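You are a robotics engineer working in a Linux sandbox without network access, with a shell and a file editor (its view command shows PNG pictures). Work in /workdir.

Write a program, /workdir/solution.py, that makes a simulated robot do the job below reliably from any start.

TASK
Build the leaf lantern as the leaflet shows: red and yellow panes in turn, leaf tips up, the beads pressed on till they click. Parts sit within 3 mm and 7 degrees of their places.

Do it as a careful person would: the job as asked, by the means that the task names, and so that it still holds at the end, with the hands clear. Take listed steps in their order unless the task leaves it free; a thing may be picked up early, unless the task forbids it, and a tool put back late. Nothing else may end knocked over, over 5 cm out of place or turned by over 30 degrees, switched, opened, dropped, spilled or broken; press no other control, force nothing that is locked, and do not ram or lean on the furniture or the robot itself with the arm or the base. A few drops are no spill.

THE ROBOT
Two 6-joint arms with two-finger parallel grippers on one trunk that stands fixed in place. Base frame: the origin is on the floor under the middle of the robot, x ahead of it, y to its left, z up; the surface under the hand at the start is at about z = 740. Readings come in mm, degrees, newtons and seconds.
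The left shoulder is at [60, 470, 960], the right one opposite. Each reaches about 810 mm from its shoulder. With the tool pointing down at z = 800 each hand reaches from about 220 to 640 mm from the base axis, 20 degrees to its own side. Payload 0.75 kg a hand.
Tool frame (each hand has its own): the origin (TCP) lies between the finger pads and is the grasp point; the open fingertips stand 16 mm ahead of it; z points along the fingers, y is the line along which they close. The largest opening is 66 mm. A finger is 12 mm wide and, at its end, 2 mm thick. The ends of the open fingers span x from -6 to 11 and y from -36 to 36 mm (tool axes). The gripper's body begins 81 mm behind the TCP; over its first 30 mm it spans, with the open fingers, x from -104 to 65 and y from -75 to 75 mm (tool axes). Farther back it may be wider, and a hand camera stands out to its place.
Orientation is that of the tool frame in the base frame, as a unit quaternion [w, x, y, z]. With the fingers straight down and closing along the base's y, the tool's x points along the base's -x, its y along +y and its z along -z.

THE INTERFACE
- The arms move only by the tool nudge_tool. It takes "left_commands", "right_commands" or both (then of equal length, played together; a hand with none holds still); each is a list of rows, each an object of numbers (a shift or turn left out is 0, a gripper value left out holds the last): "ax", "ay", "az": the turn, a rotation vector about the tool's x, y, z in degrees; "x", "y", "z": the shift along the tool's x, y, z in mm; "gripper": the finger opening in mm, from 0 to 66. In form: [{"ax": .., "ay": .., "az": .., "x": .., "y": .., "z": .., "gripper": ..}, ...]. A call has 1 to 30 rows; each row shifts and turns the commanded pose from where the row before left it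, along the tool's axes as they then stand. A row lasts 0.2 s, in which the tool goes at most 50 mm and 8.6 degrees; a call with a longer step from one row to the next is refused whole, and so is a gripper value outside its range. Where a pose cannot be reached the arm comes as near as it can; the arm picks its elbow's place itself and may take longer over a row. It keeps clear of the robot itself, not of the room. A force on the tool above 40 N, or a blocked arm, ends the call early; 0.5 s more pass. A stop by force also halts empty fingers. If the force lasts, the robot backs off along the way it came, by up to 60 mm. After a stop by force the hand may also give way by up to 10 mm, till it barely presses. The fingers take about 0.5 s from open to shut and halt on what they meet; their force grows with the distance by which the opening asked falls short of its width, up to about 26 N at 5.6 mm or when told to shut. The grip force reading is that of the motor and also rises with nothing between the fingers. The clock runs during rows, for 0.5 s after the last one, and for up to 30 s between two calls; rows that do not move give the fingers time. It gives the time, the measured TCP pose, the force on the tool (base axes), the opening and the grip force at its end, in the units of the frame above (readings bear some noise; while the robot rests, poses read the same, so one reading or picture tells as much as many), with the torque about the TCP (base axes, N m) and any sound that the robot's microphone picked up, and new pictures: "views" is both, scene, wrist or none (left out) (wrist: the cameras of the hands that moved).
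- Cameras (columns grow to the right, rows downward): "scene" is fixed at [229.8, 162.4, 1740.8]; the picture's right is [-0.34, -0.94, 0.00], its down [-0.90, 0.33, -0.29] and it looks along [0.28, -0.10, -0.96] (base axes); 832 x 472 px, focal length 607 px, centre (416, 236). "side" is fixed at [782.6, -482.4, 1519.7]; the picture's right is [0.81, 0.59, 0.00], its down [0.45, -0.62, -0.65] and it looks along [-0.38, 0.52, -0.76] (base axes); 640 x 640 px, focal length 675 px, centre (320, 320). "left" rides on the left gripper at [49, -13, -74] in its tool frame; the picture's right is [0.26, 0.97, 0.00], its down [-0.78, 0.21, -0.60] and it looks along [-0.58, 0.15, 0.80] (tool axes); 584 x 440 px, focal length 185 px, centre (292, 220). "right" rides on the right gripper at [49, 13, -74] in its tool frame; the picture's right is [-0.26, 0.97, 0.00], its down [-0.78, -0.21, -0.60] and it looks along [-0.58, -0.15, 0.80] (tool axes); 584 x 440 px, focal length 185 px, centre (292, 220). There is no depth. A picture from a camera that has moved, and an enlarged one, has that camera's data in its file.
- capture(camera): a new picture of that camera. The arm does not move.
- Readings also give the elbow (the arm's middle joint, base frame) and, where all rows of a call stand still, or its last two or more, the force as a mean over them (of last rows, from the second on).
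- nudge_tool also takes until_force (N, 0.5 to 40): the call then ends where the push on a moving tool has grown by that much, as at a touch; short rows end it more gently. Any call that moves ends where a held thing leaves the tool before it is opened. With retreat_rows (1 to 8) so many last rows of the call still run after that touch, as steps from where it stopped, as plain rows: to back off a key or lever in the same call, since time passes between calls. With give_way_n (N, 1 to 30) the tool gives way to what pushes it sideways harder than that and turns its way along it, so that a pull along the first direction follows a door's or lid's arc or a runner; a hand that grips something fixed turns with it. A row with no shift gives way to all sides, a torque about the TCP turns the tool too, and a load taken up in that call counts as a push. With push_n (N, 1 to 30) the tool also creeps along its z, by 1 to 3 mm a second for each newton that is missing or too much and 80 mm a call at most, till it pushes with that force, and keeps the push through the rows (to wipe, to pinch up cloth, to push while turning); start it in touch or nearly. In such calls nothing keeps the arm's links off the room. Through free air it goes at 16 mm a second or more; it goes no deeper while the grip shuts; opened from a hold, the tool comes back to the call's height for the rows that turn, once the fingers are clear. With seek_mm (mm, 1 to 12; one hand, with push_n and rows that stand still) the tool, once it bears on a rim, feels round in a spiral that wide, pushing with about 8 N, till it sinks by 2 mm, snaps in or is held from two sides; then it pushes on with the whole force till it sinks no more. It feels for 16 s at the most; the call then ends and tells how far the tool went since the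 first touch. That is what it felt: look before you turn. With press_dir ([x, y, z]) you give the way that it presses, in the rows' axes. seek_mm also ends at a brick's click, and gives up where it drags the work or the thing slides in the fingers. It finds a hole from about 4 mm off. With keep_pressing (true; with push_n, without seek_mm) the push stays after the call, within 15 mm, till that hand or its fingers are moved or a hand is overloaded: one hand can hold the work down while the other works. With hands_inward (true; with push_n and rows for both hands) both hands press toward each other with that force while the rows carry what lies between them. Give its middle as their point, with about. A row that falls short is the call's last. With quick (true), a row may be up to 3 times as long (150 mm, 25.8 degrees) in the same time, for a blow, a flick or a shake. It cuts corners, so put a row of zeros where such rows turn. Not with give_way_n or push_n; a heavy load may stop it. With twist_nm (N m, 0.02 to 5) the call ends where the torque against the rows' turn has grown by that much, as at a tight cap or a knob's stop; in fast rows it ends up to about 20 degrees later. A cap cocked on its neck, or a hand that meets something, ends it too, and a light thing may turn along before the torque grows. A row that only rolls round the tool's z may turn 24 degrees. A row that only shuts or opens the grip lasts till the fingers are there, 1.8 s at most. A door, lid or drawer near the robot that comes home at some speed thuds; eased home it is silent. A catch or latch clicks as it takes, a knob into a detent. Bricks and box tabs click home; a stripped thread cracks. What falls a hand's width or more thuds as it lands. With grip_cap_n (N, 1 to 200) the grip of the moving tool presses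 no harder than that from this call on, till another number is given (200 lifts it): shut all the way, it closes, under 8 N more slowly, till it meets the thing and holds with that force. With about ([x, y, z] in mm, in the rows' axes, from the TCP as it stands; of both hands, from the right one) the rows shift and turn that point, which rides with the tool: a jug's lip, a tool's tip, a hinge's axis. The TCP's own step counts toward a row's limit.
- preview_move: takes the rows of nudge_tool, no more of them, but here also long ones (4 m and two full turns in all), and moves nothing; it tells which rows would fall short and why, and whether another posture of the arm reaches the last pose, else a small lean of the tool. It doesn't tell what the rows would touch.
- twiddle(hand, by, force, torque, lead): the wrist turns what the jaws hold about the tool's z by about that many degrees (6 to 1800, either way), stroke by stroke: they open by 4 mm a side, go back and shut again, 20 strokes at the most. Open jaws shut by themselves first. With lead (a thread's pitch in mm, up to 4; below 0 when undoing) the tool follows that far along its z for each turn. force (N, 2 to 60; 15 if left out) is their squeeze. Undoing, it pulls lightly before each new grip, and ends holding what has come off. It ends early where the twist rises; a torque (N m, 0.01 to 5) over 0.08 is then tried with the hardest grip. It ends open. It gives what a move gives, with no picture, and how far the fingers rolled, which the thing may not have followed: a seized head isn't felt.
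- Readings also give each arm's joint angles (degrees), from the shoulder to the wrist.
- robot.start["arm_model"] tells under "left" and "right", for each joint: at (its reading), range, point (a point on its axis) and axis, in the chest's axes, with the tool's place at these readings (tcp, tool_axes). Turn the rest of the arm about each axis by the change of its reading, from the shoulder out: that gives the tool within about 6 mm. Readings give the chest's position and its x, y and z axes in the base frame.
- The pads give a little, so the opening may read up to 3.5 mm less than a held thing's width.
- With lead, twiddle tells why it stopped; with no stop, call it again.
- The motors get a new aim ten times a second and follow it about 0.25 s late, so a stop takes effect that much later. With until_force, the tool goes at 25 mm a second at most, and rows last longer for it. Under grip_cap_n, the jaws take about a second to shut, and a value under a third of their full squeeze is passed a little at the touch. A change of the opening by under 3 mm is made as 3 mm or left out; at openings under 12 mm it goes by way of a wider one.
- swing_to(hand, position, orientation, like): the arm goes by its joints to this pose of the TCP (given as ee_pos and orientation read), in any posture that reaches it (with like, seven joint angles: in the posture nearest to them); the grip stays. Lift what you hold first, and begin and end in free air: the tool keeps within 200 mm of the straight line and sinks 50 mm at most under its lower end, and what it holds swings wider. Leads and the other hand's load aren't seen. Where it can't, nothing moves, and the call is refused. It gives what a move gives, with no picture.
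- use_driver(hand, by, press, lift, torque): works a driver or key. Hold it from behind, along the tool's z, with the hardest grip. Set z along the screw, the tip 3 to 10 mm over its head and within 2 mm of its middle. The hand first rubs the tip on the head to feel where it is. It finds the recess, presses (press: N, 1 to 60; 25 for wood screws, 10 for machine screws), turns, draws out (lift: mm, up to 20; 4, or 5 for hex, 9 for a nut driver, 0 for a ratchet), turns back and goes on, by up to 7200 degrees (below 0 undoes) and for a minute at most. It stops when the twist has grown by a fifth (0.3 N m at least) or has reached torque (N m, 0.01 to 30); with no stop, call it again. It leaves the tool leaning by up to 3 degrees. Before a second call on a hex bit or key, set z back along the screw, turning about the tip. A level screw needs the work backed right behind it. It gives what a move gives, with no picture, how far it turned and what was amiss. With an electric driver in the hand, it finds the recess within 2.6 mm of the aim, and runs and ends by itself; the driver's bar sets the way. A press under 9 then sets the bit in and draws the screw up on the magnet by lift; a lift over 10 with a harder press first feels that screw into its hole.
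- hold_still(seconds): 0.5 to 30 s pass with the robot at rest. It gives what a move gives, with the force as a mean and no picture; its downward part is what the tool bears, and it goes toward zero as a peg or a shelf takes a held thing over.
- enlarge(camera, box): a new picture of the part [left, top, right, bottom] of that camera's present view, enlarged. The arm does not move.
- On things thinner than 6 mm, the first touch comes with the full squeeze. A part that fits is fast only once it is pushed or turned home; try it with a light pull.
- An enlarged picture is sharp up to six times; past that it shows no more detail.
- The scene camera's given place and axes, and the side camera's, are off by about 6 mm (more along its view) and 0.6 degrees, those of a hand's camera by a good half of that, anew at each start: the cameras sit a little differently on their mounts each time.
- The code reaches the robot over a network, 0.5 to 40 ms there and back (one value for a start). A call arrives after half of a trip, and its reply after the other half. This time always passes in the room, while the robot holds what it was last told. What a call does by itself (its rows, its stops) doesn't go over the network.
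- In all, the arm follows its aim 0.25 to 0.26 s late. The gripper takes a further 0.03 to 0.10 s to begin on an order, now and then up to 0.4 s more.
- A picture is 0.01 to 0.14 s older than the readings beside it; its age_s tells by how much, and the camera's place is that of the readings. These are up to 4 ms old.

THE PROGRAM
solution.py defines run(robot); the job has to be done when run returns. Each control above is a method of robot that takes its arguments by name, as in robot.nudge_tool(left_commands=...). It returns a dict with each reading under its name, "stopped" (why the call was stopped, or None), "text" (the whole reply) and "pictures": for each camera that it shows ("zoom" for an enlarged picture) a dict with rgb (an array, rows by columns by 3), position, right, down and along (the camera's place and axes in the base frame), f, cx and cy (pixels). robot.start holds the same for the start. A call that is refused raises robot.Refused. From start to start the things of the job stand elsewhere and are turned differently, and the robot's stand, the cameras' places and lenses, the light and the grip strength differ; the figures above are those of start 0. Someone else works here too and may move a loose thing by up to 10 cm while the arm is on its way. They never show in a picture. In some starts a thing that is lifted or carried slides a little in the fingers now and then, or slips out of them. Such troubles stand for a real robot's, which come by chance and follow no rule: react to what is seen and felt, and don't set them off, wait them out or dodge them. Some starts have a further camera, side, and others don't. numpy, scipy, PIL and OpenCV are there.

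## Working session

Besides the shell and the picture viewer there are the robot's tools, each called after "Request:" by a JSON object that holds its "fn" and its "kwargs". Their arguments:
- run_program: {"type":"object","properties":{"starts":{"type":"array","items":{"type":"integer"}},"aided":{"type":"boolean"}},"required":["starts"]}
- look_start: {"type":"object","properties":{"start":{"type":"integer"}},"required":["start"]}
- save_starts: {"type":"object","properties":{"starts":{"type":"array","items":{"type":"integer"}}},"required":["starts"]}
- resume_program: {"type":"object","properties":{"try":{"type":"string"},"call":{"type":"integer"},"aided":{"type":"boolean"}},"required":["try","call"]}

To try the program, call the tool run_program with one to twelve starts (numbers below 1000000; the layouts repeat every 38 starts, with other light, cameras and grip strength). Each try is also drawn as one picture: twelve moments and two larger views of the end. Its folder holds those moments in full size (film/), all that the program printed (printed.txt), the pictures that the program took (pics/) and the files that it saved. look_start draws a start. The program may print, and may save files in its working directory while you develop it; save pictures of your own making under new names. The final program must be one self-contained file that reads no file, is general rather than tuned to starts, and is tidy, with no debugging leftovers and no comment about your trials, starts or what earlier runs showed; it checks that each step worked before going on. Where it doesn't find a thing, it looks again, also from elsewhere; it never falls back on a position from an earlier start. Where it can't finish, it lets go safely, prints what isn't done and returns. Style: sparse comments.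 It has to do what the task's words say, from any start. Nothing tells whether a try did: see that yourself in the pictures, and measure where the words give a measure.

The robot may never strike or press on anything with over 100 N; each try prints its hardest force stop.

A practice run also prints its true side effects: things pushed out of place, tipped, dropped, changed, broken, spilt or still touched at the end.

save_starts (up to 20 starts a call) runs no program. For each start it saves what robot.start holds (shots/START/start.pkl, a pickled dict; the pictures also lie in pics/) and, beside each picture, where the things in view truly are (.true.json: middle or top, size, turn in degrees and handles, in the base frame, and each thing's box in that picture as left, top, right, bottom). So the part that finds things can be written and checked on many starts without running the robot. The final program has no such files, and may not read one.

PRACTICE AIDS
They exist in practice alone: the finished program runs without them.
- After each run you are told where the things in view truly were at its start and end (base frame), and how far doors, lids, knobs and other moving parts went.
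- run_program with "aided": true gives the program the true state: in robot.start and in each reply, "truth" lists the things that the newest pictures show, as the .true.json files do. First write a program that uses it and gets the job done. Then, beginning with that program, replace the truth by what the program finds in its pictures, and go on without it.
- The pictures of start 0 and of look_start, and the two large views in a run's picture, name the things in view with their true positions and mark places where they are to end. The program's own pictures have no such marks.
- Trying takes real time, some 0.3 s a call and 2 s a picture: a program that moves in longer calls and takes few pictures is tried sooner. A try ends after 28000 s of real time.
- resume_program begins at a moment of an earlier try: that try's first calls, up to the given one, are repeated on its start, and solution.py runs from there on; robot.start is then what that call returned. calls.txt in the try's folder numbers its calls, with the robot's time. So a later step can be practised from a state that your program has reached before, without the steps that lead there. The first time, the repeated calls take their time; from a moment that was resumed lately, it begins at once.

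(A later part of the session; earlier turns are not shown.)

```bash
cd /workdir; sed -n 82,102p src/c_arm.py; cat src/d_shapes.py src/e_sight.py
```

```text
    def __init__(self, chain, mount):
        self.chain, self.mount = chain, mount
        self.x = np.zeros(32)
        self.x[14] = -SURFACE
        spread = np.r_[np.array([1, 1, 1, 3, 3, 3]) * RAD, np.array([0, .1, .15, .5, .5, 0]) * RAD,
                       15, 15, 8, np.array([.1, .1, 1]) * RAD, 3, 3, 3, [.35 * RAD] * 3, 1, 1, [self.LOCAL] * 6]
        self.P = np.diag(spread ** 2)
        self.seen_at = np.zeros(6)

    def nearness(self, q):
        return math.exp(-np.linalg.norm(q - self.seen_at) / (25 * RAD))

    def load(self, q):
        T, axes, points = self.chain.links(q)
        centres = [(points[1] + points[2]) / 2, (points[2] + points[4]) / 2, points[4], apply(T, (-10, 0, -110))]
        carried = np.array([[0, 0, 0, 0], [1.5, 1, .5, 1], [0, 1, .5, 1], [0, 0, 0, 1], [0, 0, 0, 1], [0, 0, 0, 0]])
        lever = carried @ np.array(centres) - carried.sum(1)[:, None] * points
        return 0.00981 * (axes[:, 1] * lever[:, 0] - axes[:, 0] * lever[:, 1])

    def offsets(self, q):
        return self.x[:6] + self.x[6:12] * self.load(q) + self.x[26:] * self.nearness(q)


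# ---------------------------------------------------------------- shapes

def block(xs, ys, zs):
    return np.array(list(itertools.product(xs, ys, zs)), float)


def lathe(profile, n=20, phase=0.0):
    return np.concatenate([ring(r, z, n, phase) for r, z in profile])


def stack(outline, *levels):
    return np.concatenate([np.c_[outline[:, :2], np.full(len(outline), z)] for z in levels])


def triangle(side, corner, z=0.0):
    """A triangle with cut corners, one of them toward +x; the arguments are distances from its middle."""
    half = (2 * side - corner) / math.sqrt(3)
    return np.concatenate([apply(turn(EZ, a), [[corner, -half, z], [corner, half, z]]) for a in (0, 120, 240)])


def hexagon(flat, corner, z=0.0):
    """A hexagon with blunt corners toward multiples of 60 degrees."""
    half = 2 * flat - math.sqrt(3) * corner
    return np.concatenate([apply(turn(EZ, a), [[corner, -half, z], [corner, half, z]]) for a in range(0, 360, 60)])


class Solid:
    """A convex body. Its colour is one name, or a pair for its level faces and its sides."""

    def __init__(self, pts, colour=None):
        hull = ConvexHull(pts)
        first, face = np.unique(np.round(hull.equations, 3) + 0.0, axis=0, return_index=True, return_inverse=True)[1:]
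        self.planes, self.points, face = hull.equations[first], pts[hull.vertices], face.ravel()
        self.middle = (self.points.min(0) + self.points.max(0)) / 2
        self.radius = np.linalg.norm(self.points - self.middle, axis=1).max()
        level, side = colour if isinstance(colour, tuple) else (colour, colour)
        self.colours = [level if abs(n) > 0.99 else side for n in self.planes[:, 2]]
        self.edges = [(*pts[np.delete(hull.simplices[i], k)], face[i], face[j])
                      for i, around in enumerate(hull.neighbors) for k, j in enumerate(around) if face[i] != face[j]]
        self.facets = pts[hull.simplices]

    def distance(self, pts):
        return (self.planes[:, :3] @ pts.T + self.planes[:, 3:]).max(0)

    def hides(self, eye, pts, grow):
        """Which points the body, grown by so much, hides from eye."""
        rate = (pts - eye) @ self.planes[:, :3].T
        at = (grow - self.planes[:, :3] @ eye - self.planes[:, 3]) / np.where(np.abs(rate) < 1e-9, 1e-9, rate)
        return np.maximum(np.where(rate < 0, at, 0).max(1), 0) < np.minimum(np.where(rate < 0, 1, at).min(1), 1)

    def skin(self, pitch):
        """Points all over its surface."""
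        pts = [self.points]
        for a, b, c in self.facets:
            n = int(max(np.linalg.norm(d) for d in (a - b, b - c, c - a)) / pitch * 1.5) + 1
            i, j = np.nonzero(np.add.outer(np.arange(n + 1), np.arange(n + 1)) <= n)
            pts.append(a + np.outer(i / n, b - a) + np.outer(j / n, c - a))
        pts = np.concatenate(pts)
        free, tree, kept = np.ones(len(pts), bool), cKDTree(pts), []
        for i in np.argsort(-(np.abs(pts @ self.planes[:, :3].T + self.planes[:, 3]) < 0.01).sum(1), kind="stable"):
            if free[i]:
                kept.append(i)
                free[tree.query_ball_point(pts[i], pitch * 0.8)] = False
        return pts[kept]


class Cloud:
    """Surface points, each with the clearance that it needs beyond the margin asked for."""

    def __init__(self, pts, need=0.0):
        self.pts, self.need, self.tree = pts, need, cKDTree(pts)


class Obstacles:
    def __init__(self, solids):
        self.solids = [(solid, inv(T)) for solid, T in solids]
        self.centres = np.array([apply(T, solid.middle) for solid, T in solids])
        self.radii = np.array([solid.radius for solid, _ in solids])

    def room(self, cloud, T, enough=30.0):
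        least, gaps = enough, cloud.tree.query(apply(inv(T), self.centres))[0] - self.radii
        for i in np.argsort(gaps):
            if gaps[i] - 4 > least or least < -3:
                break
            solid, back = self.solids[i]
            least = min(least, (solid.distance(apply(back @ T, cloud.pts)) - cloud.need).min())
        return least


class Kind:
    """A kind of thing: convex bodies, and samples along the outlines of its patches of colour.

    Faces that are seen at a slant whose sine is under gloss mirror their surroundings.
    """

    def __init__(self, name, solids, marks=(), pitch=3.0, skip=None, gloss=0.0):
        self.name, self.solids, self.gloss = name, solids, gloss
        self.points = np.concatenate([s.points for s in solids])
        self.middle = (self.points.min(0) + self.points.max(0)) / 2
        self.radius = np.linalg.norm(self.points - self.middle, axis=1).max()
        self.cloud = Cloud(np.concatenate([s.skin(8) for s in solids]))
        rows = []

        def add(a, b, inward, face, beyond, colour, pitch):
            n = int(np.linalg.norm(b - a) / pitch) + 1
            for at in a + np.outer((np.arange(n) + 0.5) / n, b - a):
                if not (skip and skip(at)):
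                    rows.append((at, unit(b - a), inward, face, beyond, colour))

        for s in solids:
            for a, b, f, g in s.edges:
                face, other = s.planes[f, :3], s.planes[g, :3]
                if s.colours[f]:
                    inward = unit(face * (face @ other) - other)
                    add(a, b, inward, face, other * (s.colours[f] == s.colours[g]), s.colours[f], pitch)
        for loop, face, colour in marks:
            for a, b in zip(loop, np.roll(loop, 1, 0)):
                out = unit(np.cross(b - a, face))
                add(a, b, out * np.sign(out @ (a - loop.mean(0))), face, np.zeros(3), colour, pitch * 0.7)
        if rows:
            self.at, self.along, self.inward, self.face, self.beyond, self.colour = map(np.array, zip(*rows))


PIN_RING, BASE_TOP, RECESS = 62.0, 29.0, 4.0
TENON, POST_TOP, PIN_TOP, ROOF_THICK = 11.7, 104.0, 117.0, 6.0
PANE_WIDE, PANE_HIGH, BEAD_HIGH, TABLE = 54.0, 88.0, 15.8, -9.0
SPOKES = [turn(EZ, 60 * k) @ shift(PIN_RING) for k in range(6)]


def in_groove(p):
    radius, off = np.hypot(p[0], p[1]), wrap(math.degrees(math.atan2(p[1], p[0])) - 60, 120)
    return radius > 7 and abs(off) < 22 or radius < 7 and abs(p[2] - TENON) < 0.1


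BASE = Kind("base", [Solid(stack(hexagon(71.0, 80.6), 0, BASE_TOP), ("wood", None))],
            [(apply(S @ turn(EZ, 180), triangle(4.15, 6.7, BASE_TOP)), EZ, "wood") for S in SPOKES], 6,
            skip=lambda p: p[2] < 1 or np.hypot(p[0], p[1]) > 79.5)
ROOF = Kind("roof", [Solid(stack(hexagon(67.4, 76.8), 0, ROOF_THICK), ("wood", None)),
                     Solid(lathe([(11, 6), (11, 21)]), "brown"),
                     Solid(lathe([(11, 21), (13, 24), (13, 29), (11, 31)]), "brown")],
            [(apply(S, ring(2.9, z, 8)), n, "wood") for S in SPOKES for z, n in ((0, -EZ), (ROOF_THICK, EZ))], 6,
            skip=lambda p: np.hypot(p[0], p[1]) > 75.5 or abs(p[2] - 21) < 0.1)
LIGHT = Kind("tea light", [Solid(lathe([(19, 0), (19, 17)], 24), ("white", None)),
                           Solid(lathe([(3, 17), (5, 25), (0.8, 38)], 8))])
POST = Kind("post", [Solid(lathe([(9.24, TENON), (9.24, POST_TOP)], 6, 30), "brown"),
                     Solid(np.r_[triangle(2.8, 4.55), stack(triangle(4.0, 6.5), 2.5, TENON)], "brown"),
                     Solid(lathe([(2.5, POST_TOP), (2.5, PIN_TOP - 4), (0.8, PIN_TOP)], 12), "wood")],
            [(apply(turn(EZ, a), [(3.6, -1.85, POST_TOP), (9, -1.85, POST_TOP), (9, 1.85, POST_TOP), (3.6, 1.85, POST_TOP)]),
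              EZ, "brown") for a in (60, 180, 300)], skip=in_groove)
PANE = Kind("pane", [Solid(np.r_[block((-0.8, 0.8), (-25.5, 25.5), (0,)),
                                 block((-1.5, 1.5), (-27, 27), (2.5, PANE_HIGH))], "black")],
            [(np.array([[x, -20, 7], [x, 20, 7], [x, 20, 81], [x, -20, 81]]), EX * np.sign(x), "black") for x in (-1.5, 1.5)],
            4, gloss=0.35)
BEAD = Kind("bead", [Solid(lathe([(6, 0), (7.8, 3), (7.8, 8), (7.5, 12), (5.5, BEAD_HIGH)], 16), "orange")])
RACK = Kind("rack", [Solid(block((-28, 28), (-17, 17), (0, 13)))])
STAND = Kind("stand", [Solid(block((-7, 7), (-21, 21), (0, 13)))])
FOREARM = Solid(lathe([(50, -45), (50, 320)], 8))


class Thing:
    def __init__(self, kind, T, colour=None):
        self.kind, self.T, self.colour = kind, T, colour
        self.slot = None

    @property
    def middle(self):
        return apply(self.T, self.kind.middle)

    @property
    def solids(self):
        return [(solid, self.T) for solid in self.kind.solids]


def jaw(*sections):
    return np.concatenate([block((x0, x1), (y0, y1), (z,)) for x0, x1, y0, y1, z in sections])


class Hand:
    """The gripper's bodies in the tool's frame."""

    TIP, WAIST, HEEL = (-2.7, 7, 0, 2, 16), (-21, 18.5, 1, 21, -32), (-29, 29, 2, 27, -46)
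    FINGER = Solid(jaw(TIP, HEEL, (-24, 24, 2, 27, -72)))
    FINGER_SEEN = [Solid(jaw(TIP, WAIST)), Solid(jaw(WAIST, HEEL, (-29, 29, 2, 27, -56), (-22, 22, 2, 27, -72)))]
    FINGER_SKIN = FINGER.skin(5)

    def __init__(self, side):
        y = -14 if side == "left" else 14
        self.body = [Solid(b) for b in (
            block((-23, 23), (-76, 76), (-100, -72)), block((-38, 30), (-28, 28), (-135, -78)),
            np.array([(x, w, z) for w in (-24, 24) for x, z in ((-36, -112), (-62, -106), (-98, -90), (-108, -94),
                                                                (-119, -122), (-80, -141), (-36, -134))], float),
            lathe([(42, -135), (45, -225)], 8),
            np.r_[block((22,), (y - 4, y + 4), (-86, -78)), block((44, 64), (y - 12, y + 12), (-91, -72)), [[57, y, -68]]])]
        self.body_skin, self.clouds = np.concatenate([s.skin(11) for s in self.body]), {}

    @staticmethod
    def sides(opening):
        return [frame(np.diag([1.0, s, 1]), (0, s * opening / 2, 0)) for s in (-1, 1)]

    def cloud(self, opening):
        opening = round(opening)
        if opening not in self.clouds:
            pts = np.concatenate([apply(S, self.FINGER_SKIN) for S in self.sides(opening)] + [self.body_skin])
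            self.clouds[opening] = Cloud(pts, np.clip(-pts[:, 2] / 20, 0, 4))
        return self.clouds[opening]

    def solids(self, T, opening):
        return [(self.FINGER, T @ S) for S in self.sides(opening)] + [(s, T) for s in self.body]

    def seen_solids(self, T, opening):
        return [(s, T @ S) for S in self.sides(opening) for s in self.FINGER_SEEN] + [(self.body[0], T)]


# ---------------------------------------------------------------- sight

Fit = collections.namedtuple("Fit", "T cov share count")
SCATTER = np.random.default_rng(0).normal(size=(1500, 6))


def doubt(shifts, turns, R=np.eye(3)):
    """The covariance of a pose from its spreads, in mm and degrees, along the axes R."""
    root = np.kron(np.eye(2), R[:3, :3]) * np.r_[shifts, np.array(turns) * RAD]
    return root @ root.T + np.diag([1e-4] * 3 + [1e-8] * 3)


def hidden(eye, pts, solids, grow):
    out = np.zeros(len(pts), bool)
    rays = unit(pts - eye)
    for solid, T in solids:
        to = apply(T, solid.middle) - eye
        near = np.nonzero((to @ to - (rays @ to) ** 2 < (solid.radius + 1) ** 2) & ~out)[0]
        if len(near):
            out[near] = solid.hides(apply(inv(T), eye), apply(inv(T), pts[near]), grow)
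    return out


def outline(view, things, blockers):
    """Points on the things' edges that the view shows: places, normals in the picture, and inner colours."""
    eye, parts = view.T[:3, 3], []
    for thing in things:
        kind, sight = thing.kind, unit(apply(inv(thing.T), eye) - thing.kind.at)
        facing = (kind.face * sight).sum(1)
        rows = (facing > 0) & ((kind.beyond * sight).sum(1) <= kind.gloss * (facing > kind.gloss))
        colour = np.where(facing > kind.gloss, kind.colour, "any")
        at = apply(thing.T, kind.at)
        rows = np.nonzero(rows & view.shows(view.project(at)))[0]
        others = blockers + [s for t in things if t is not thing for s in t.solids]
        rows = rows[~hidden(eye, at[rows], thing.solids, -0.3) & ~hidden(eye, at[rows], others, 0.8)]
        R = thing.T[:3, :3].T
        parts.append((at[rows], kind.along[rows] @ R, kind.inward[rows] @ R, colour[rows]))
    at, along, inward, colour = map(np.concatenate, zip(*parts))
    px = view.project(at)
    normal = unit((view.project(at + along * 0.1) - px) @ [[0, 1], [-1, 0]] + 1e-12)
    normal *= np.where(((view.project(at + inward * 0.1) - px) * normal).sum(1) > 0, -1, 1)[:, None]
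    return at, normal, colour


def crossings(view, px, normal, colour, reach):
    """Along each normal, the likeliest places where its colour ends, and how likely they are."""
    steps = np.arange(-reach - 3, reach + 4)
    rgb = view.colours(px[:, None] + steps[:, None] * normal[:, None])
    member = np.zeros(rgb.shape[:2])
    for name in set(colour):
        member[colour == name] = view.tint(name, rgb[colour == name])
    rgb = rgb.astype(np.float32)
    slope = np.linalg.norm(rgb[:, 2:] - rgb[:, :-2], axis=2)[:, 1:-1]
    before, here, after = slope[:, :-2], slope[:, 1:-1], slope[:, 2:]
    inner = np.maximum.reduce([member[:, :-6], member[:, 1:-5], member[:, 2:-4]])
    outer = np.minimum(member[:, 6:], member[:, 5:-1])
    contrast = here / (rgb[:, 3:-3].mean(2) + 30)
    worth = (here >= before) * (here > after) * soft(contrast, 0.04, 0.2) * inner * (1 - 0.7 * outer)
    place = steps[3:-3] + np.clip((after - before) / (4 * here - 2 * before - 2 * after + 1e-6), -1, 1)
    best = np.argsort(-worth * (1 - 0.4 * np.abs(steps[3:-3]) / reach), 1)[:, :4]
    return np.take_along_axis(place, best, 1), np.take_along_axis(worth, best, 1)


def evidence(views, things, blockers, centre, search):
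    """For each edge point: its shift by a change of pose, the crossings near it, and their noise, in pixels."""
    parts = []
    for view in views:
        at, normal, colour = outline(view, things, blockers)
        if len(at):
            p = view.local(at)
            grad = np.c_[normal, -(normal * p[:, :2]).sum(1) / p[:, 2]] * view.f / p[:, 2:] @ view.T[:3, :3].T
            J = np.c_[grad, np.cross(at - centre, grad)]
            noise = np.hypot(0.45, 0.18 * np.linalg.norm(grad, axis=1))
            reach = int(min(np.max(2.5 * np.sqrt(((J @ search) * J).sum(1)) + 3 * noise) + 2, 90))
            parts.append((J, *crossings(view, view.project(at), normal, colour, reach), noise))
    return [np.concatenate(p) for p in zip(*parts)]


def fit(things, views, blockers, F, prior, rounds=3):
    """Move the things as one with the frame F, to where their outlines lie on the pictures' edges."""
    T, search, hold = F, prior, np.linalg.inv(prior)
    for n in range(rounds):
        moved = [Thing(t.kind, T @ inv(F) @ t.T) for t in things]
        found = evidence(views, moved, blockers, T[:3, 3], search)
        if not found or len(found[0]) < 8:
            return Fit(F, prior, 0.0, 0)
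        J, place, worth, noise = found
        spread, gone = np.sqrt(((J @ search) * J).sum(1)), gap(F, T)
        step, rows, fineness = np.zeros(7), np.arange(len(J)), 0.3
        if np.median(spread / noise) > 3:
            some = rows[::1 + len(rows) // 160]
            for scale, fineness in ((1.2, 0.3), (0.35, 0.12)):
                trials = step[:6] + scale * SCATTER @ np.linalg.cholesky(search).T
                e = (place[some] - (trials @ J[some].T)[..., None]) / np.hypot(fineness * spread, 2 * noise)[some, None]
                score = (worth[some] / (1 + e * e)).max(2).mean(1)
                step[:6] = trials[np.argmax(score - 0.004 * (((trials + gone) @ hold) * (trials + gone)).sum(1))]
        # The seventh unknown is how much larger than life blur and glare make things look.
        A = np.c_[J, np.ones(len(J))]
        for share in np.array([1, 1, 0.6, 0.6, 0.3, 0.3, 0, 0, 0]) * fineness:
            width = np.hypot(share * spread, 2 * noise)
            e = place - (A @ step)[:, None]
            weight = worth / (1 + (e / width[:, None]) ** 2) ** 2
            e, weight = e[rows, weight.argmax(1)], weight.max(1)
            w = weight / width ** 2
            H = (A.T * w) @ A + block_diag(hold, 4)
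            step += np.linalg.solve(H, (A.T * w) @ e - np.r_[hold @ (gone + step[:6]), 4 * step[6]])
        T, cov = nudged(T, step[:6]), np.linalg.inv(H)[:6, :6]
        search = cov + prior * 0.03 / (n + 1) ** 2
    return Fit(T, cov, float(np.minimum(weight * 2, 1).mean()), len(J))


def mosaic(views, colour, z, xs, ys, known=()):
    """How much each place of a level has a colour, over the views that show it, and how well it is seen."""
    pts = np.stack([*np.meshgrid(xs, ys, indexing="ij"), np.full((len(xs), len(ys)), float(z))], -1)
    total, seen = np.zeros(pts.shape[:2]), np.zeros(pts.shape[:2])
    for view in views:
        px, covered = view.project(pts), np.zeros(view.size[::-1], np.uint8)
        for solid, T in known:
            corners = apply(T, solid.points)
            if view.local(corners)[:, 2].min() > 5:
                cv2.fillConvexPoly(covered, cv2.convexHull(view.project(corners).round().astype(np.int32)), 1)
        cell = np.clip(px, 0, view.size - 1).astype(int)
        free = view.shows(px) & (cv2.dilate(covered, np.ones((3, 3), np.uint8))[cell[..., 1], cell[..., 0]] == 0)
        weight = free * np.minimum(1, 220 / np.linalg.norm(pts - view.T[:3, 3], axis=-1)) ** 3
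        total += weight * view.tint(colour, view.colours(px))
        seen += weight
    return total / (seen + 0.05), seen


def peaks(score, xs, ys, apart, floor, most):
    score, found = score.copy(), []
    while score.max() > floor and len(found) < most:
        i, j = np.unravel_index(score.argmax(), score.shape)
        found.append((xs[i], ys[j], score[i, j]))
        score[np.hypot(*np.meshgrid(xs - xs[i], ys - ys[j], indexing="ij")) < apart] = 0
    return found
```

```bash
cd /workdir; cat src/f_bench.py src/g_plan.py src/h_moves.py
```

```text
# ---------------------------------------------------------------- the bench

# A way for a thing to rest. Its cues are colours (None for a pane's own) at heights, each with a radius.
Posture = collections.namedtuple("Posture", "pose cues yaws")
ON_SIDE, OVER = turn(EY, -90), turn(EY, 180)
ALL_ROUND, SIXTH = range(0, 360, 30), range(0, 60, 15)
POSTURES = {
    BASE: [Posture(np.eye(4), [("wood", BASE_TOP, 35)], SIXTH)],
    POST: [Posture(shift(z=0.5), [("brown", z, 3) for z in (30, 55, 80, 100)], (0, 30))],
    ROOF: [Posture(np.eye(4), [("brown", 17, 6), ("brown", 29, 6), ("wood", ROOF_THICK, 25)], SIXTH)],
    LIGHT: [Posture(np.eye(4), [("white", 17, 9)], [0])],
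    PANE: [Posture(np.eye(4), [(None, z, 3) for z in (40, 50, 75)], range(0, 180, 30))],
    BEAD: [Posture(np.eye(4), [("orange", 6, 4)], [0])],
}


def nearest_views(views, point, most=6):
    views = [v for v in views if v.shows(v.project(point))]
    return sorted(views, key=lambda v: np.linalg.norm(v.T[:3, 3] - point) / v.f)[:most]


def groove_heading(views, post):
    """A standing post's heading, from the three notches in its top."""
    pts, total = post.T[:3, 3] + ring(6, POST_TOP, 72), np.zeros(72)
    for view in nearest_views(views, pts.mean(0), 8):
        px, eye = view.project(pts), view.T[:3, 3]
        shown = view.shows(px) & ~hidden(eye, pts, post.solids[2:], 0.7)
        if shown.mean() > 0.6:
            tone = tones(view.colours(px[None])[0])
            odd = np.minimum(np.linalg.norm(tone - np.median(tone[shown], 0), axis=1), 0.6)
            total += shown * (odd - odd[shown].mean()) * (view.f / np.linalg.norm(eye - pts[0])) ** 2
    return np.angle(total @ np.exp(15j * RAD * np.arange(72))) / 3 / RAD - 60


class Bench:
    """What is known of the mat and the things on it."""

    def __init__(self, views):
        xs, ys = np.arange(150, 800, 3.0), np.arange(-700, 800, 3.0)
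        labels, count = ndimage.label(ndimage.binary_opening(mosaic(views, "green", 0, xs, ys)[0] > 0.5))
        if not count:
            raise Trouble("the mat was not found")
        i, j = np.nonzero(labels == np.argmax(np.bincount(labels[labels > 0])))
        self.low, self.high = np.array([xs[i.min()], ys[j.min()]]), np.array([xs[i.max()], ys[j.max()]])
        (x0, y0), (x1, y1) = self.low - 2, self.high + 2
        leaflet = np.r_[block((x1 + 10, x1 + 300), (y0, y1), (TABLE,)), block((x1 + 165, x1 + 300), (y0, y1), (270,))]
        self.fixed = [(Solid(pts), np.eye(4)) for pts in (
            block((x0, x1), (y0, y1), (-60, 0)), block((-400, 900), (-900, 900), (-200, TABLE)), leaflet,
            block((x0, x1 + 100), (y1 + 45, y1 + 700), (TABLE, 40)))]
        self.things = []

    def ground(self, xy):
        return 0.0 if np.all((xy[:2] > self.low - 1) & (xy[:2] < self.high + 1)) else TABLE

    def all(self, kind, colour=None):
        return [t for t in self.things if t.kind is kind and colour in (None, t.colour)]

    def solids(self, *but):
        return [s for t in self.things if t not in but for s in t.solids]

    def refit(self, thing, views, shifts, turns, blockers=()):
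        middle = shift(*thing.middle)
        found = fit([thing], views, self.solids(thing) + list(blockers), middle, doubt(shifts, turns))
        return found._replace(T=found.T @ inv(middle) @ thing.T)

    def find(self, views, kind, wanted, colour=None, good=0.42):
        """Things of a kind, not known yet, that the views show."""
        xs, ys = (np.arange(a - 80, b + 80, 2.0) for a, b in zip(self.low, self.high))
        region = np.outer((xs > self.low[0] - 50) & (xs < self.high[0] + 15), (ys > self.low[1] - 60) & (ys < self.high[1] + 45))
        found = []
        for posture in POSTURES[kind]:
            score = np.prod([ndimage.gaussian_filter(mosaic(views, name or colour, z, xs, ys, self.solids())[0], radius / 2)
                             for name, z, radius in posture.cues], 0) ** (1 / len(posture.cues))
            size = posture.cues[0][2]
            score = (score - ndimage.gaussian_filter(score, size * 2)) * region
            for x, y, value in peaks(score, xs, ys, 10 + size, 0.12, 2 * wanted + 5):
                if len(found) == wanted:
                    break
                tries = [Thing(kind, upright((x, y, self.ground(np.array([x, y]))), yaw) @ posture.pose, colour)
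                         for yaw in posture.yaws]
                near = nearest_views(views, tries[0].middle)
                spread, tilt = 2 + size / 3, 1.5 * (kind is PANE)
                best = max((self.refit(t, near, (spread, spread, 0), (tilt, tilt, 10 * (len(tries) > 1))) for t in tries),
                           key=lambda f: f.share)
                thing = Thing(kind, best.T, colour)
                if kind is POST and lean(thing.T) < 10:
                    thing.T = upright(thing.T[:3, 3], groove_heading(views, thing))
                    thing.T = self.refit(thing, near, (0.5, 0.5, 0), (0, 0, 7)).T
                P('   cand',kind.name,x,y,round(value,2),best.T[:3,3],round(heading(thing.T)),round(best.share,2),best.count)  # dev
                if best.share > good and not any(np.linalg.norm(t.middle - thing.middle) < 13 for t in self.things):
                    found.append(thing)
                    self.things.append(thing)
        return found

    def add_holders(self):
        """The racks and stands under the posts and panes."""
        posts = self.all(POST)
        for post in posts:
            to = min((p.middle - post.middle for p in posts if p is not post), key=np.linalg.norm, default=EY)
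            self.things.append(Thing(RACK, upright(post.T[:3, 3], math.degrees(math.atan2(to[1], to[0])))))
        self.things += [Thing(STAND, pane.T) for pane in self.all(PANE)]


# ---------------------------------------------------------------- planning

# A grasp's pose is the tool's in the thing's frame.
Grasp = collections.namedtuple("Grasp", "pose width opening cost")
# The fitting: how high over its place the part meets its seat, how high it is clear of it, how far it may slide home.
Handling = collections.namedtuple("Handling", "grasps turns entry clear drops lift hands")
Step = collections.namedtuple("Step", "verb arm grasp T drop", defaults=[0])
STAND_OFF, ROOMY, TRANSFER = 45.0, 16.0, 5.0


def grasps(points, yaws, tilts, width, opening, pad, cost=0.0):
    return [Grasp(pointing(p, yaw, tilt) @ shift(-pad[0], 0, -pad[1]), width, opening, cost + 0.2 * i + abs(tilt) / 90)
            for i, p in enumerate(points) for yaw in yaws for tilt in tilts]


def turns(count):
    return np.array([turn(EZ, 360 * k / count) for k in range(count)])


TILTS = (0, 15, 30, 42, 52, 62)
HANDLING = {
    LIGHT: Handling(grasps([(0, 0, 13)], [0], TILTS[:5], 38, 54, (3, 12)), turns(24), RECESS, RECESS + 5, [0], 15, False),
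    POST: Handling(grasps([(0, 0, 85), (0, 0, 60), (0, 0, 32)], [30, 90], TILTS + (-25, 90, -90), 16, 32, (1.5, 5)),
                   turns(3), TENON, TENON + 5, [0], 20, True),
    PANE: Handling(grasps([(0, 0, 76), (0, 13, 78), (0, -14, 74), (0, -16, 40), (0, -16, 20)], [90], TILTS + (-25, 90), 3, 18, (2, 8))
                   + grasps([(0, 0, 77), (0, 0, 45), (0, 0, 22)], [0], TILTS + (90, -90), PANE_WIDE, 66, (2, 10), 1.0),
                   turns(2), POST_TOP - TENON, PIN_TOP - TENON + 5, [0, 8, 16, 24, 32, 40, 48], 20, True),
    ROOF: Handling(grasps([(0, 0, 26.5)], [0, 15, 30, 45], TILTS[:5], 26, 46, (2, 7)),
                   turns(6), PIN_TOP - POST_TOP, PIN_TOP - POST_TOP + 6, [0], 15, False),
    BEAD: Handling(grasps([(0, 0, BEAD_HIGH / 2)], [0], range(-170, 181, 10), 15.6, 29, (2.5, 12.5)),
                   turns(24), PIN_TOP - POST_TOP - ROOF_THICK, PIN_TOP - POST_TOP - ROOF_THICK + 5, [0], 15, False),
}


def strain(q):
    """How ill a posture suits fine work."""
    q = np.degrees(q)
    return 1.5 * soft(q[2], 55, 15) ** 2 + 1.5 * soft(q[4], 45, 12) ** 2 + abs(q[3]) / 150 + abs(q[5]) / 300


def awkward(tool):
    """A cost for slanted fingers, more so with the camera on their upper side."""
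    return 1.2 * abs(tool[2, 0]) ** 2 + 2.5 * max(tool[2, 0], 0) + 8 * abs(tool[2, 1])


def wrist_within(arm, tools, reach=597):
    wrists = tools[..., :3, :3] @ arm.chain.wrist_in_tool + tools[..., :3, 3]
    return np.linalg.norm(wrists - apply(arm.cal.stand(), arm.chain.shoulder), axis=-1) < reach


def postures(arm, grasp, kind, T, rise):
    """The thing's like-looking poses at T that the arm reaches with this grasp, also that much higher; best first."""
    poses, found = T @ HANDLING[kind].turns, []
    tools = poses @ grasp.pose
    fine = (tools[:, 2, 2] < -0.4) & (np.abs(tools[:, 2, 1]) < 0.2) & wrist_within(arm, raised(tools, rise))
    for pose, tool in zip(poses[fine], tools[fine]):
        low, high = arm.reachable(tool), arm.reachable(raised(tool, rise))
        if low is not None and high is not None:
            found.append((max(strain(low), strain(high)) + awkward(tool), pose))
    return sorted(found, key=lambda f: f[0])


def tightness(arm, grasp, tool, rise, obstacles):
    """A cost for little room round the hand as it opens, backs off or rises; None if there is none."""
    least = 6.0
    for opening, T in ([(grasp.opening, tool @ shift(z=-d)) for d in (0, 15, 30, STAND_OFF)]
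                       + [(grasp.width, raised(tool, z)) for z in (0, 12, rise)]):
        least = obstacles.room(arm.hand.cloud(opening), T, least)
        if least < 1:
            return None
    return (6 - least) / 4


def taking(arm, grasp, kind, T, obstacles):
    """The best way to take up or set down a thing at T with this grasp: its cost and the thing's pose."""
    best = None
    for cost, pose in postures(arm, grasp, kind, T, HANDLING[kind].lift):
        if best is None or cost + 0.4 < best[0]:
            tight = tightness(arm, grasp, pose @ grasp.pose, HANDLING[kind].lift, obstacles)
            if tight is not None and (best is None or cost + tight < best[0]):
                best = cost + tight, pose
    return best


def fitting(arm, grasp, kind, T, obstacles):
    """The best way to fit a part at T with this grasp: its cost, the part's pose, and how far it slides home."""
    best, handling = None, HANDLING[kind]
    for cost, pose in postures(arm, grasp, kind, T, handling.clear):
        for drop in handling.drops:
            if best is None or cost + drop / 20 + 0.4 < best[0]:
                tight = tightness(arm, grasp, raised(pose @ grasp.pose, drop), handling.clear - drop, obstacles)
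                if tight is not None and (best is None or cost + drop / 20 + tight < best[0]):
                    best = cost + drop / 20 + tight, pose, drop
    return best and (best[0] + grasp.cost, *best[1:])


def handing(giver, held, taker, grasp, kind):
    """The best meeting of two hands on a thing: its cost, the giver's pose, and the thing's as the taker sees it."""
    best, sign = None, 1 if giver.side == "left" else -1
    hand = Obstacles(giver.hand.solids(np.eye(4), held.opening))
    for twist in HANDLING[kind].turns:
        across = inv(held.pose) @ twist @ grasp.pose
        room = hand.room(taker.hand.cloud(grasp.opening), across, 24)
        if room < 12 or hand.room(taker.hand.cloud(grasp.opening), across @ shift(z=-25), 24) < 12:
            continue
        tools = np.array([pointing((x, sign * 10, 250), -sign * yaw, tilt)
                          for x in (330, 400) for yaw in (20, 50, 80) for tilt in (0, 25, 50)])
        for tool in tools[wrist_within(giver, tools, 585) & wrist_within(taker, tools @ across, 585)]:
            qs = giver.reachable(tool), taker.reachable(tool @ across), taker.reachable(tool @ across @ shift(z=-STAND_OFF))
            if all(q is not None for q in qs) and (tool @ across)[2, 2] < -0.2:
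                cost = (strain(qs[0]) + strain(qs[1])) / 2 + (24 - room) / 6
                if best is None or cost < best[0]:
                    best = cost, tool, tool @ inv(held.pose) @ twist
    return best


def rests(bench, arms, thing):
    """Poses in which a thing can be set down on a free part of the mat, to be taken anew."""
    size, rim = thing.kind.radius, 30 + thing.kind.radius
    xs, ys = (np.arange(a + rim, b - rim, 10.0) for a, b in zip(bench.low, bench.high))
    spots = np.array([(x, y, 6) for x in xs for y in ys])
    free = np.min([solid.distance(apply(inv(T), spots)) for solid, T in bench.solids(thing)], 0) - size
    far = [np.linalg.norm(spots - apply(arm.cal.stand(), arm.chain.shoulder), axis=1) for arm in arms]
    for distance in (np.maximum(*far), *far):
        for spot in spots[free > 15][np.argsort((np.maximum(distance, 430) - 2 * np.minimum(free, 65))[free > 15])[:1]]:
            yield shift(*spot[:2])
            if thing.kind is BEAD:
                yield from (upright((*spot[:2], 7.8), yaw) @ ON_SIDE @ shift(z=-BEAD_HIGH / 2) for yaw in ALL_ROUND)


def route(bench, arms, things, goal):
    """The cheapest steps that bring one of the things to the goal, by way of the other hand or the mat if need be."""
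    kind, handling = things[0].kind, HANDLING[things[0].kind]
    holder = next((arm for arm in arms if arm.thing in things), None)
    options = handling.grasps + ([holder.grasp._replace(pose=inv(holder.hold))] if holder else [])
    holds = [(arm, i) for arm in arms for i in range(len(handling.grasps))]
    around = functools.cache(lambda thing: Obstacles(bench.fixed + bench.solids(thing)))
    spots = functools.cache(lambda thing: list(rests(bench, arms, thing)))
    fits = functools.cache(lambda arm, i: fitting(arm, options[i], kind, goal, around(holder and holder.thing)))
    takes = functools.cache(lambda thing, spot, arm, i: taking(
        arm, options[i], kind, thing.T if spot is None else spots(thing)[spot], around(thing)))
    least = min([fits(*hold)[0] for hold in holds if fits(*hold)], default=None)
    if least is None:
        return None
    queue, count, done = [], itertools.count(), set()

    def rest_of(state):
        hold = state[1:] if isinstance(state[1], Arm) else None
        return 0 if state[1] == "goal" else least if not hold else min((fits(*hold) or [99])[0], least + TRANSFER)

    def push(cost, state, steps, work=None):
        if state not in done:
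            heapq.heappush(queue, (cost + rest_of(state), next(count), cost, state, steps, work))

    def take(thing, spot, arm, i):
        found = takes(thing, spot, arm, i)
        return found and (found[0], [Step("take", arm, options[i], found[1])])

    def set_down(thing, spot, arm, i):
        found = takes(thing, spot, arm, i)
        return found and (found[0], [Step("rest", arm, options[i], found[1])])

    def hand_over(arm, i, j):
        found = handing(arm, options[i], arm.other, options[j], kind)
        return found and (found[0], [Step("offer", arm, options[i], found[1]), Step("take", arm.other, options[j], found[2])])

    for thing in [holder.thing] if holder else things:
        push(0, (thing, holder, len(options) - 1) if holder else (thing, None), [])
    while queue:
        _, _, cost, state, steps, work = heapq.heappop(queue)
        if state in done or cost > 4 * TRANSFER + 12:
            continue
        if work:
            found = work()
            if found:
                push(cost + found[0], state, steps + found[1])
            continue
        done.add(state)
        thing, where = state[:2]
        if where == "goal":
            return thing, steps, cost
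        if not isinstance(where, Arm):
            for arm, i in holds:
                push(cost, (thing, arm, i), steps, functools.partial(take, thing, where, arm, i))
            continue
        arm, i = state[1:]
        if fits(arm, i):
            push(cost + fits(arm, i)[0], (thing, "goal"), steps + [Step("fit", arm, options[i], *fits(arm, i)[1:])])
        if handling.hands:
            for j in range(len(handling.grasps)):
                push(cost + TRANSFER, (thing, arm.other, j), steps, functools.partial(hand_over, arm, i, j))
        else:
            for spot in range(len(spots(thing))):
                push(cost + TRANSFER, (thing, spot), steps, functools.partial(set_down, thing, spot, arm, i))


# ---------------------------------------------------------------- moving about

def room(arm, T, obstacles, opening, enough=ROOMY + 1):
    least = obstacles.room(arm.hand.cloud(opening), T, enough)
    return obstacles.room(arm.thing.kind.cloud, T @ arm.hold, least) if arm.thing else least


def inward(arm, T):
    return unit((apply(arm.cal.stand(), arm.chain.shoulder) - T[:3, 3]) * (1, 1, 0))


def way_out(arm, T, obstacles, opening):
    """A pose with room all round that a straight line from T reaches."""
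    start = room(arm, T, obstacles, opening)
    if start >= ROOMY:
        return T
    ways = [EZ, -T[:3, 2]] + [unit(EZ + k * inward(arm, T)) for k in (0.4, 1, 2.5)]
    for slack in (0, 3):
        for way in ways:
            for far in range(6, 220, 6):
                end = shift(*way * far) @ T
                here = room(arm, end, obstacles, opening)
                if here < min(start, 4) - 0.5 - slack or arm.reachable(end, 9, 7) is None:
                    break
                if here >= ROOMY:
                    return end
    raise Trouble("the %s hand has no free way" % arm.side)


def way_between(arm, A, B, obstacles, opening):
    """Joint angles from one roomy pose to another, over what lies between."""
    def aside(T, up, back):
        for pull in range(0, 240, 30):
            q = arm.reachable(shift(*up * EZ + pull * inward(arm, T)) @ T @ shift(z=-back))
            if q is not None:
                return [q]
        return []

    a, b = arm.reachable(A, 3, 2), arm.reachable(B, 3, 2)
    if a is not None and b is not None:
        for up, back in ((0, 0), (35, 0), (70, 0), (0, 70), (110, 0), (60, 90), (170, 0), (0, 150), (240, 0)):
            for first, last in ((0, 0),) if up + back == 0 else ((0, 1), (1, 0), (1, 1)):
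                stations = [a] + aside(A, up, back) * first + aside(B, up, back) * last + [b]
                checks = (q for p, r in zip(stations, stations[1:])
                          for q in np.linspace(p, r, 2 + int(np.abs(r - p) @ (40, 40, 25, 15, 18, 8))))
                if all(room(arm, arm.cal.tool(q), obstacles, opening) > ROOMY - 3 for q in checks):
                    return [q for p, r in zip(stations, stations[1:]) for q in arm.curved(p, r)]
    raise Trouble("the %s hand finds no way there" % arm.side)


def vantage(arms, obstacles, point, distances, before=()):
    """An arm and a pose that show a point, if possible from another side than the eyes before."""
    found = []
    for arm, yaw, tilt, far in itertools.product(arms, ALL_ROUND, (0, 25, 50), distances):
        T = pointing(point, yaw, tilt) @ shift(z=-far)
        q = arm.reachable(T, 25, 20) if wrist_within(arm, T) else None
        if q is not None:
            eye = (T @ arm.cal.lens())[:3, 3]
            alike = max([soft(unit(eye - point) @ unit(e - point), 0.5, 1) for e in before], default=0)
            found.append((strain(q) + tilt / 60 + far / 80 + 4 * alike + (arm.parked and 0.5), arm, T, eye))
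    near = point + np.r_[ring(9), [EZ * 6]]
    solids = [(solid, inv(back)) for solid, back in obstacles.solids if solid.distance(apply(back, [point]))[0] > 0]
    best = None
    for cost, arm, T, eye in sorted(found, key=lambda f: f[0]):
        if best is not None and cost > best[0]:
            break
        if room(arm, T, obstacles, 66) >= ROOMY:
            cost += 6 * hidden(eye, near, solids, 0).mean()
            if best is None or cost < best[0]:
                best = cost, arm, T
    return best and best[1:]
```

```bash
cd /workdir; cat src/i_job.py
```

```text
# ---------------------------------------------------------------- the job

POST_FOOT = BASE_TOP - TENON
SLOTS = {
    LIGHT: [shift(z=BASE_TOP - RECESS)],
    POST: [S @ upright((0, 0, POST_FOOT), 180) for S in SPOKES],
    PANE: [turn(EZ, 30 + 60 * k) @ shift(PIN_RING * math.cos(30 * RAD), 0, BASE_TOP) for k in range(6)],
    ROOF: [shift(z=POST_FOOT + POST_TOP)],
    BEAD: [S @ shift(z=POST_FOOT + POST_TOP + ROOF_THICK) for S in SPOKES],
}
PARTS = [(BASE, 1, None), (POST, 6, None), (ROOF, 1, None), (LIGHT, 1, None), (PANE, 3, "red"), (PANE, 3, "yellow")]
FIRST_LOOKS = [(330, 130, 175, -20, 0), (330, 130, 170, -95, 0), (350, 150, 170, 50, 0), (440, 50, 175, -25, 25),
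               (290, 270, 170, 0, -20), (450, 240, 175, -10, 15)]


def corners(things):
    return np.concatenate([apply(t.T, t.kind.points) for t in things])


def like(kind, T, goal):
    """Of the poses that look like T, the nearest to the goal."""
    return max(T @ HANDLING[kind].turns, key=lambda pose: np.trace(pose[:3, :3].T @ goal[:3, :3]))


class Job:
    def __init__(self, robot):
        self.arms = left, right = Arm(robot, "left"), Arm(robot, "right")
        left.other, right.other = right, left
        self.bench = self.base = None

    # ------------------------------------------------------------ moving

    def obstacles(self, arm):
        return Obstacles(self.bench.fixed + self.bench.solids(arm.thing) + arm.other.solids())

    def moved(self, arm, done):
        """After a move: is all well with the arm and what it holds?"""
        if arm.thing:
            arm.thing.T = arm.pose @ arm.hold
            if arm.width < arm.held_width - min(4, arm.held_width / 2):
                thing, arm.thing = arm.thing, None
                raise Lost(thing, "slipped out of the fingers")
        if not done:
            raise Trouble("the %s arm was stopped" % arm.side)

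    def line(self, arm, T, **options):
        self.moved(arm, arm.line(T, **options))

    def settle(self, arm, T, tip=(0, 0, 0), tol=(0.6, 1.5, 0.8)):
        off = arm.settle(T, tip, tol)
        self.moved(arm, True)
        return off

    def travel(self, arm, T, opening=None, parking=False):
        if not (parking or arm.other.parked or arm.other.thing):
            self.park(arm.other)
        obstacles, width = self.obstacles(arm), opening or arm.width
        A, B = way_out(arm, arm.pose, obstacles, arm.width), way_out(arm, T, obstacles, width)
        path = way_between(arm, A, B, obstacles, max(width, arm.width))
        arm.parked = False
        if np.abs(gap(arm.pose, A)).max() > 1:
            self.line(arm, A)
        self.moved(arm, arm.follow(path, grip=opening, pause=1))
        if B is not T:
            self.line(arm, T, pause=1)

    def park(self, arm):
        sign = 1 if arm.side == "left" else -1
        T = pointing((280, sign * 440, 270), -sign * 20)
        if self.bench:
            self.travel(arm, T, None if arm.thing else 66, parking=True)
        else:
            arm.follow(arm.curved(arm.q, arm.reachable(T)))
        arm.parked = True

    # ------------------------------------------------------------ looking

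    def survey(self):
        """Calibrate both arms on the mat's grid, and find the kit."""
        views = []
        for arm in self.arms:
            arm.rest()
        for arm, sign in zip(self.arms, (1, -1)):
            self.park(arm.other)
            if arm.other.locks:
                arm.cal.x[12:18] = arm.other.cal.x[12:18]
            for x, y, z, yaw, tilt in FIRST_LOOKS:
                arm.follow(arm.curved(arm.q, arm.reachable(pointing((x, sign * y, z), sign * yaw, tilt))), pause=1)
                views.append(arm.capture())
            arm.parked = False
            if arm.locks < 3:
                raise Trouble("the mat's grid was not found")
        views = [v for v in views if v.locked]
        for attempt in range(4):
            self.bench = bench = Bench(views)
            unknown = Solid(block((0, 900), (-900, 900), (0, 135)))
            bench.fixed.append((unknown, np.eye(4)))
            views += self.sweep(attempt, views)
            self.bench = bench = Bench(views)
            missing = [kind.name for kind, count, colour in PARTS if len(bench.find(views, kind, count, colour)) < count]
            if not missing:
                break
        else:
            raise Trouble("not all of the kit was found: " + ", ".join(missing))
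        bench.find(views, BEAD, 6, good=0.6)
        bench.add_holders()
        self.base = bench.all(BASE)[0]

    def sweep(self, attempt, before):
        """Pictures of the mat's two ends; at later attempts of all of it, from new sides."""
        low, high, views = self.bench.low, self.bench.high, []
        for v in (0.04, 0.85) if attempt == 0 else (0.04, 0.25, 0.5, 0.75, 0.92):
            for u in (0.25, 0.75):
                point = np.r_[low + (high - low) * (u, v), 30]
                eyes = [w.T[:3, 3] for w in before + views if w.shows(w.project(point))]
                views += self.look_at(point, (130, 160, 200, 250), eyes)
        return views

    def look_at(self, point, distances, before=(), close=None):
        free = [arm for arm in self.arms if not arm.thing]
        found = vantage(free, Obstacles(self.bench.fixed + self.bench.solids()), point, distances, before)
        if not found:
            return []
        self.travel(found[0], found[1], 66)
        return self.look(found[0], *([] if close is None else [close]))

    def look(self, arm, *closer):
        """A picture, and enlarged ones of these sets of points."""
        view = arm.capture()
        return [view] + [zoom for pts in closer if (zoom := arm.enlarge(view, pts))]

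    def locate(self, arm, thing):
        """Look again at a thing that is about to be taken."""
        views, before = self.look(arm, corners([thing])), thing.T
        tilt, yaw = (1.5, 1) if thing.kind is PANE else (0.7, 4)
        blockers = arm.other.solids()
        if arm.other.thing is thing:
            found = self.bench.refit(thing, views, (2, 2, 2), (2, 2, 2), blockers)
        else:
            found = self.bench.refit(thing, views, (1.2, 1.2, 0.2), (tilt, tilt, yaw))
            if found.share < (0.4 if thing.kind is PANE else 0.6):
                wide = self.bench.refit(thing, views, (7, 7, 0.2), (tilt, tilt, 12))
                found = wide if wide.share > found.share + 0.1 else found
        P('  locate', thing.kind.name, gap(before, found.T) / DEG, round(found.share, 2), found.count, views[0].locked)  # dev
        SHOW('locate', views, [Thing(thing.kind, found.T)], self.bench.solids(thing))  # dev
        if found.count > 20 and found.share < 0.3:
            raise Lost(thing, "is not where it was")
        thing.T = found.T
        if np.linalg.norm(corners([thing]) - apply(before, thing.kind.points), axis=1).max() > 9:
            raise Trouble("the %s has moved" % thing.kind.name)

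    def feel_hold(self, arm, views, loose=1.0):
        """Measure how the thing lies in the fingers."""
        thing, tool = arm.thing, arm.pose
        thing.T, pad = tool @ arm.hold, tool @ shift(2, 0, 8)
        blockers = self.bench.solids(thing)
        found, wide = (fit([thing], views, blockers, pad, doubt(shifts, np.array(turns) * loose, tool))
                       for shifts, turns in (((1.2, 0.5, 1.2), (0.7, 2, 1)), ((5, 0.5, 5), (1, 10, 2))))
        found = wide if wide.share > found.share + 0.06 else found
        P('  hold', thing.kind.name, gap(inv(tool) @ pad, inv(tool) @ found.T) / DEG, round(found.share, 2), round(wide.share, 2), found.count, np.sqrt(np.diag(found.cov)) / DEG)  # dev
        thing.T = found.T @ inv(pad) @ thing.T
        SHOW('hold', views, [thing], blockers)  # dev
        arm.hold = inv(tool) @ thing.T
        return found

    def lantern(self):
        return [t for t in self.bench.things if t is self.base or t.slot is not None]

    def feel_lantern(self, views):
        """Measure where the base and the parts on it are."""
        parts, before = self.lantern(), self.base.T
        blockers = self.bench.solids(*parts)
        found = fit(parts, views, blockers, before, doubt((0.6, 0.6, 0.15), (0.03, 0.03, 0.5)))
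        if found.share < 0.5:
            wide = fit(parts, views, blockers, before, doubt((6, 6, 0.15), (0.03, 0.03, 5)))
            found = wide if wide.share > found.share + 0.1 else found
        P('  lantern', gap(before, found.T) / DEG, round(found.share, 2), found.count, views[0].locked)  # dev
        if found.count > 60 and found.share < 0.2:
            raise Lost(self.base, "is not where it was")
        self.put_lantern(upright((*found.T[:2, 3], before[2, 3]), heading(found.T)))
        SHOW('lantern', views, parts, blockers)  # dev

    def put_lantern(self, T):
        move = T @ inv(self.base.T)
        for part in self.lantern():
            part.T = move @ part.T

    # ------------------------------------------------------------ handling

    def take(self, thing, arm, grasp, pose):
        thing.T = like(thing.kind, thing.T, pose)
        giver = arm.other if arm.other.thing is thing else None
        self.travel(arm, thing.T @ grasp.pose @ shift(z=-STAND_OFF), grasp.opening)
        self.locate(arm, thing)
        self.line(arm, thing.T @ grasp.pose @ shift(z=-20), step=12)
        self.settle(arm, thing.T @ grasp.pose @ shift(z=-20), tol=(1.2, 2, 1.5))
        self.locate(arm, thing)
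        self.line(arm, thing.T @ grasp.pose, step=8)
        off = self.settle(arm, thing.T @ grasp.pose, tol=(0.8, 1, 1))
        seen = gap(inv(grasp.pose), inv(arm.pose) @ thing.T)
        width = arm.grip(0)
        P('  grip', arm.side, width, round(off, 2), seen / DEG)  # dev
        if not grasp.width - min(4, grasp.width * 0.7) < width < grasp.width + 2:
            self.let_go(arm, grasp)
            raise Trouble("the fingers missed the " + thing.kind.name)
        arm.thing, arm.grasp, arm.held_width = thing, grasp, width
        arm.hold = nudged(np.eye(4), np.r_[0, 0, 0, 0, seen[4], 0]) @ inv(grasp.pose)
        at = apply(inv(thing.T), apply(arm.pose, (2, 0, 8)))
        arm.hold = shift(*((2, 0, 8) - apply(arm.hold, at)) * (1, 0, 1)) @ arm.hold
        thing.slot = None
        if giver:
            self.let_go(giver, giver.grasp)
            self.park(giver)
        else:
            self.line(arm, raised(arm.pose, HANDLING[thing.kind].lift), step=8, free=False, pause=1)
        self.feel_hold(arm, self.look(arm, corners([thing])))

    def let_go(self, arm, grasp):
        arm.thing = None
        arm.send([arm.q + arm.edge(arm.q, 0)], pause=3, grip=grasp.opening)
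        arm.line(arm.pose @ shift(z=-STAND_OFF), step=12, pause=1)

    def offer(self, thing, arm, grasp, tool):
        self.travel(arm, tool)
        self.feel_hold(arm, self.look(arm, corners([thing])))

    def rest(self, thing, arm, grasp, pose):
        self.travel(arm, raised(pose, 15) @ inv(arm.hold))
        self.feel_hold(arm, self.look(arm, corners([thing])))
        self.settle(arm, raised(pose, 6) @ inv(arm.hold), tol=(3, 2, 1.5))
        self.line(arm, raised(pose, -0.7) @ inv(arm.hold), step=4, free=False)
        thing.T = upright((*thing.middle[:2] - apply(pose, thing.kind.middle)[:2], 0)) @ pose
        self.let_go(arm, grasp)

    def fit(self, thing, arm, grasp, pose, drop):
        kind, handling = thing.kind, HANDLING[thing.kind]
        place = inv(self.base.T) @ pose

        def tool(height, aside=(0, 0)):
            return shift(*aside, height) @ self.base.T @ place @ inv(arm.hold)

        def error():
            return gap(self.base.T @ place, arm.pose @ arm.hold) / (1, 1, 1, RAD, RAD, RAD)

        def measure():
            foot = apply(thing.T, kind.points[kind.points[:, 2] < 25])
            views = self.look(arm, np.r_[foot, foot - (0, 0, 15)])
            self.feel_hold(arm, views)
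            self.feel_lantern(views)

        self.travel(arm, tool(handling.clear + 5))
        measure()
        self.settle(arm, tool(handling.clear), arm.hold[:3, 3], (1, 2, 1))
        probe, aside = min(handling.entry, 8), np.zeros(2)
        for attempt in range(12):
            self.line(arm, tool(handling.entry + 4, aside), step=6)
            measure()
            off = self.settle(arm, tool(handling.entry + 3, aside), arm.hold[:3, 3], (0.45, 1.2, 0.7))
            P('  hover', error(), round(off, 2))  # dev
            self.line(arm, tool(handling.entry - probe, aside), step=4, free=False)
            P('  probe', error(), arm.force)  # dev
            measure()
            P('  seen', error())  # dev
            if error()[2] < handling.entry - probe / 2:
                break
            aside = ring(0.5 + attempt * 0.1, 0, 1, 137 * attempt)[0, :2] * (attempt > 0)
        else:
            self.line(arm, tool(handling.clear))
            raise Trouble("the %s does not go in" % kind.name)
        self.line(arm, tool(drop - 1), step=10, free=False)
        P('  home', error(), arm.force, drop)  # dev
        thing.T = self.base.T @ place
        self.let_go(arm, grasp)
        views = self.look(arm, corners([thing]))
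        found = self.bench.refit(thing, views, (1, 1, 1 + drop / 3), (1.5, 1.5, 2))
        P('  check', gap(thing.T, found.T) / DEG, round(found.share, 2), found.count)  # dev
        SHOW('check', views, [Thing(thing.kind, found.T)], self.bench.solids(thing))  # dev

    def hardest(self, kind, slots):
        """The open slot that would suffer most from being left to the last."""
        def cost(k, others):
            obstacles = Obstacles(self.bench.fixed + self.bench.solids() + [
                s for j in others if j != k for s in Thing(kind, self.base.T @ SLOTS[kind][j]).solids])
            best = 99
            for grasp in sorted(HANDLING[kind].grasps, key=lambda g: g.cost):
                for arm in self.arms if grasp.cost < best else ():
                    best = min(best, (fitting(arm, grasp, kind, self.base.T @ SLOTS[kind][k], obstacles) or [99])[0])
            return best
        return max(slots, key=lambda k: cost(k, slots) - 0.99 * cost(k, ())) if len(slots) > 1 else slots[0]

    def fill(self, kind, k):
        loose = [t for t in self.bench.all(kind, ("red", "yellow")[k % 2] if kind is PANE else None) if t.slot is None]
        plan = route(self.bench, self.arms, loose, self.base.T @ SLOTS[kind][k])
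        if plan is None:
            raise Trouble("no way to fit a " + kind.name)
        thing, steps, cost = plan
        P(kind.name, k, 'from', thing.T[:3, 3], round(cost, 1), [(s.verb, s.arm.side, s.grasp.width, round(math.degrees(math.asin(-(s.T @ s.grasp.pose)[2, 0]))), s.drop) for s in steps])  # dev
        for verb, *details in steps:
            getattr(self, verb)(thing, *details[:4 if verb == "fit" else 3])
        thing.slot = k
```

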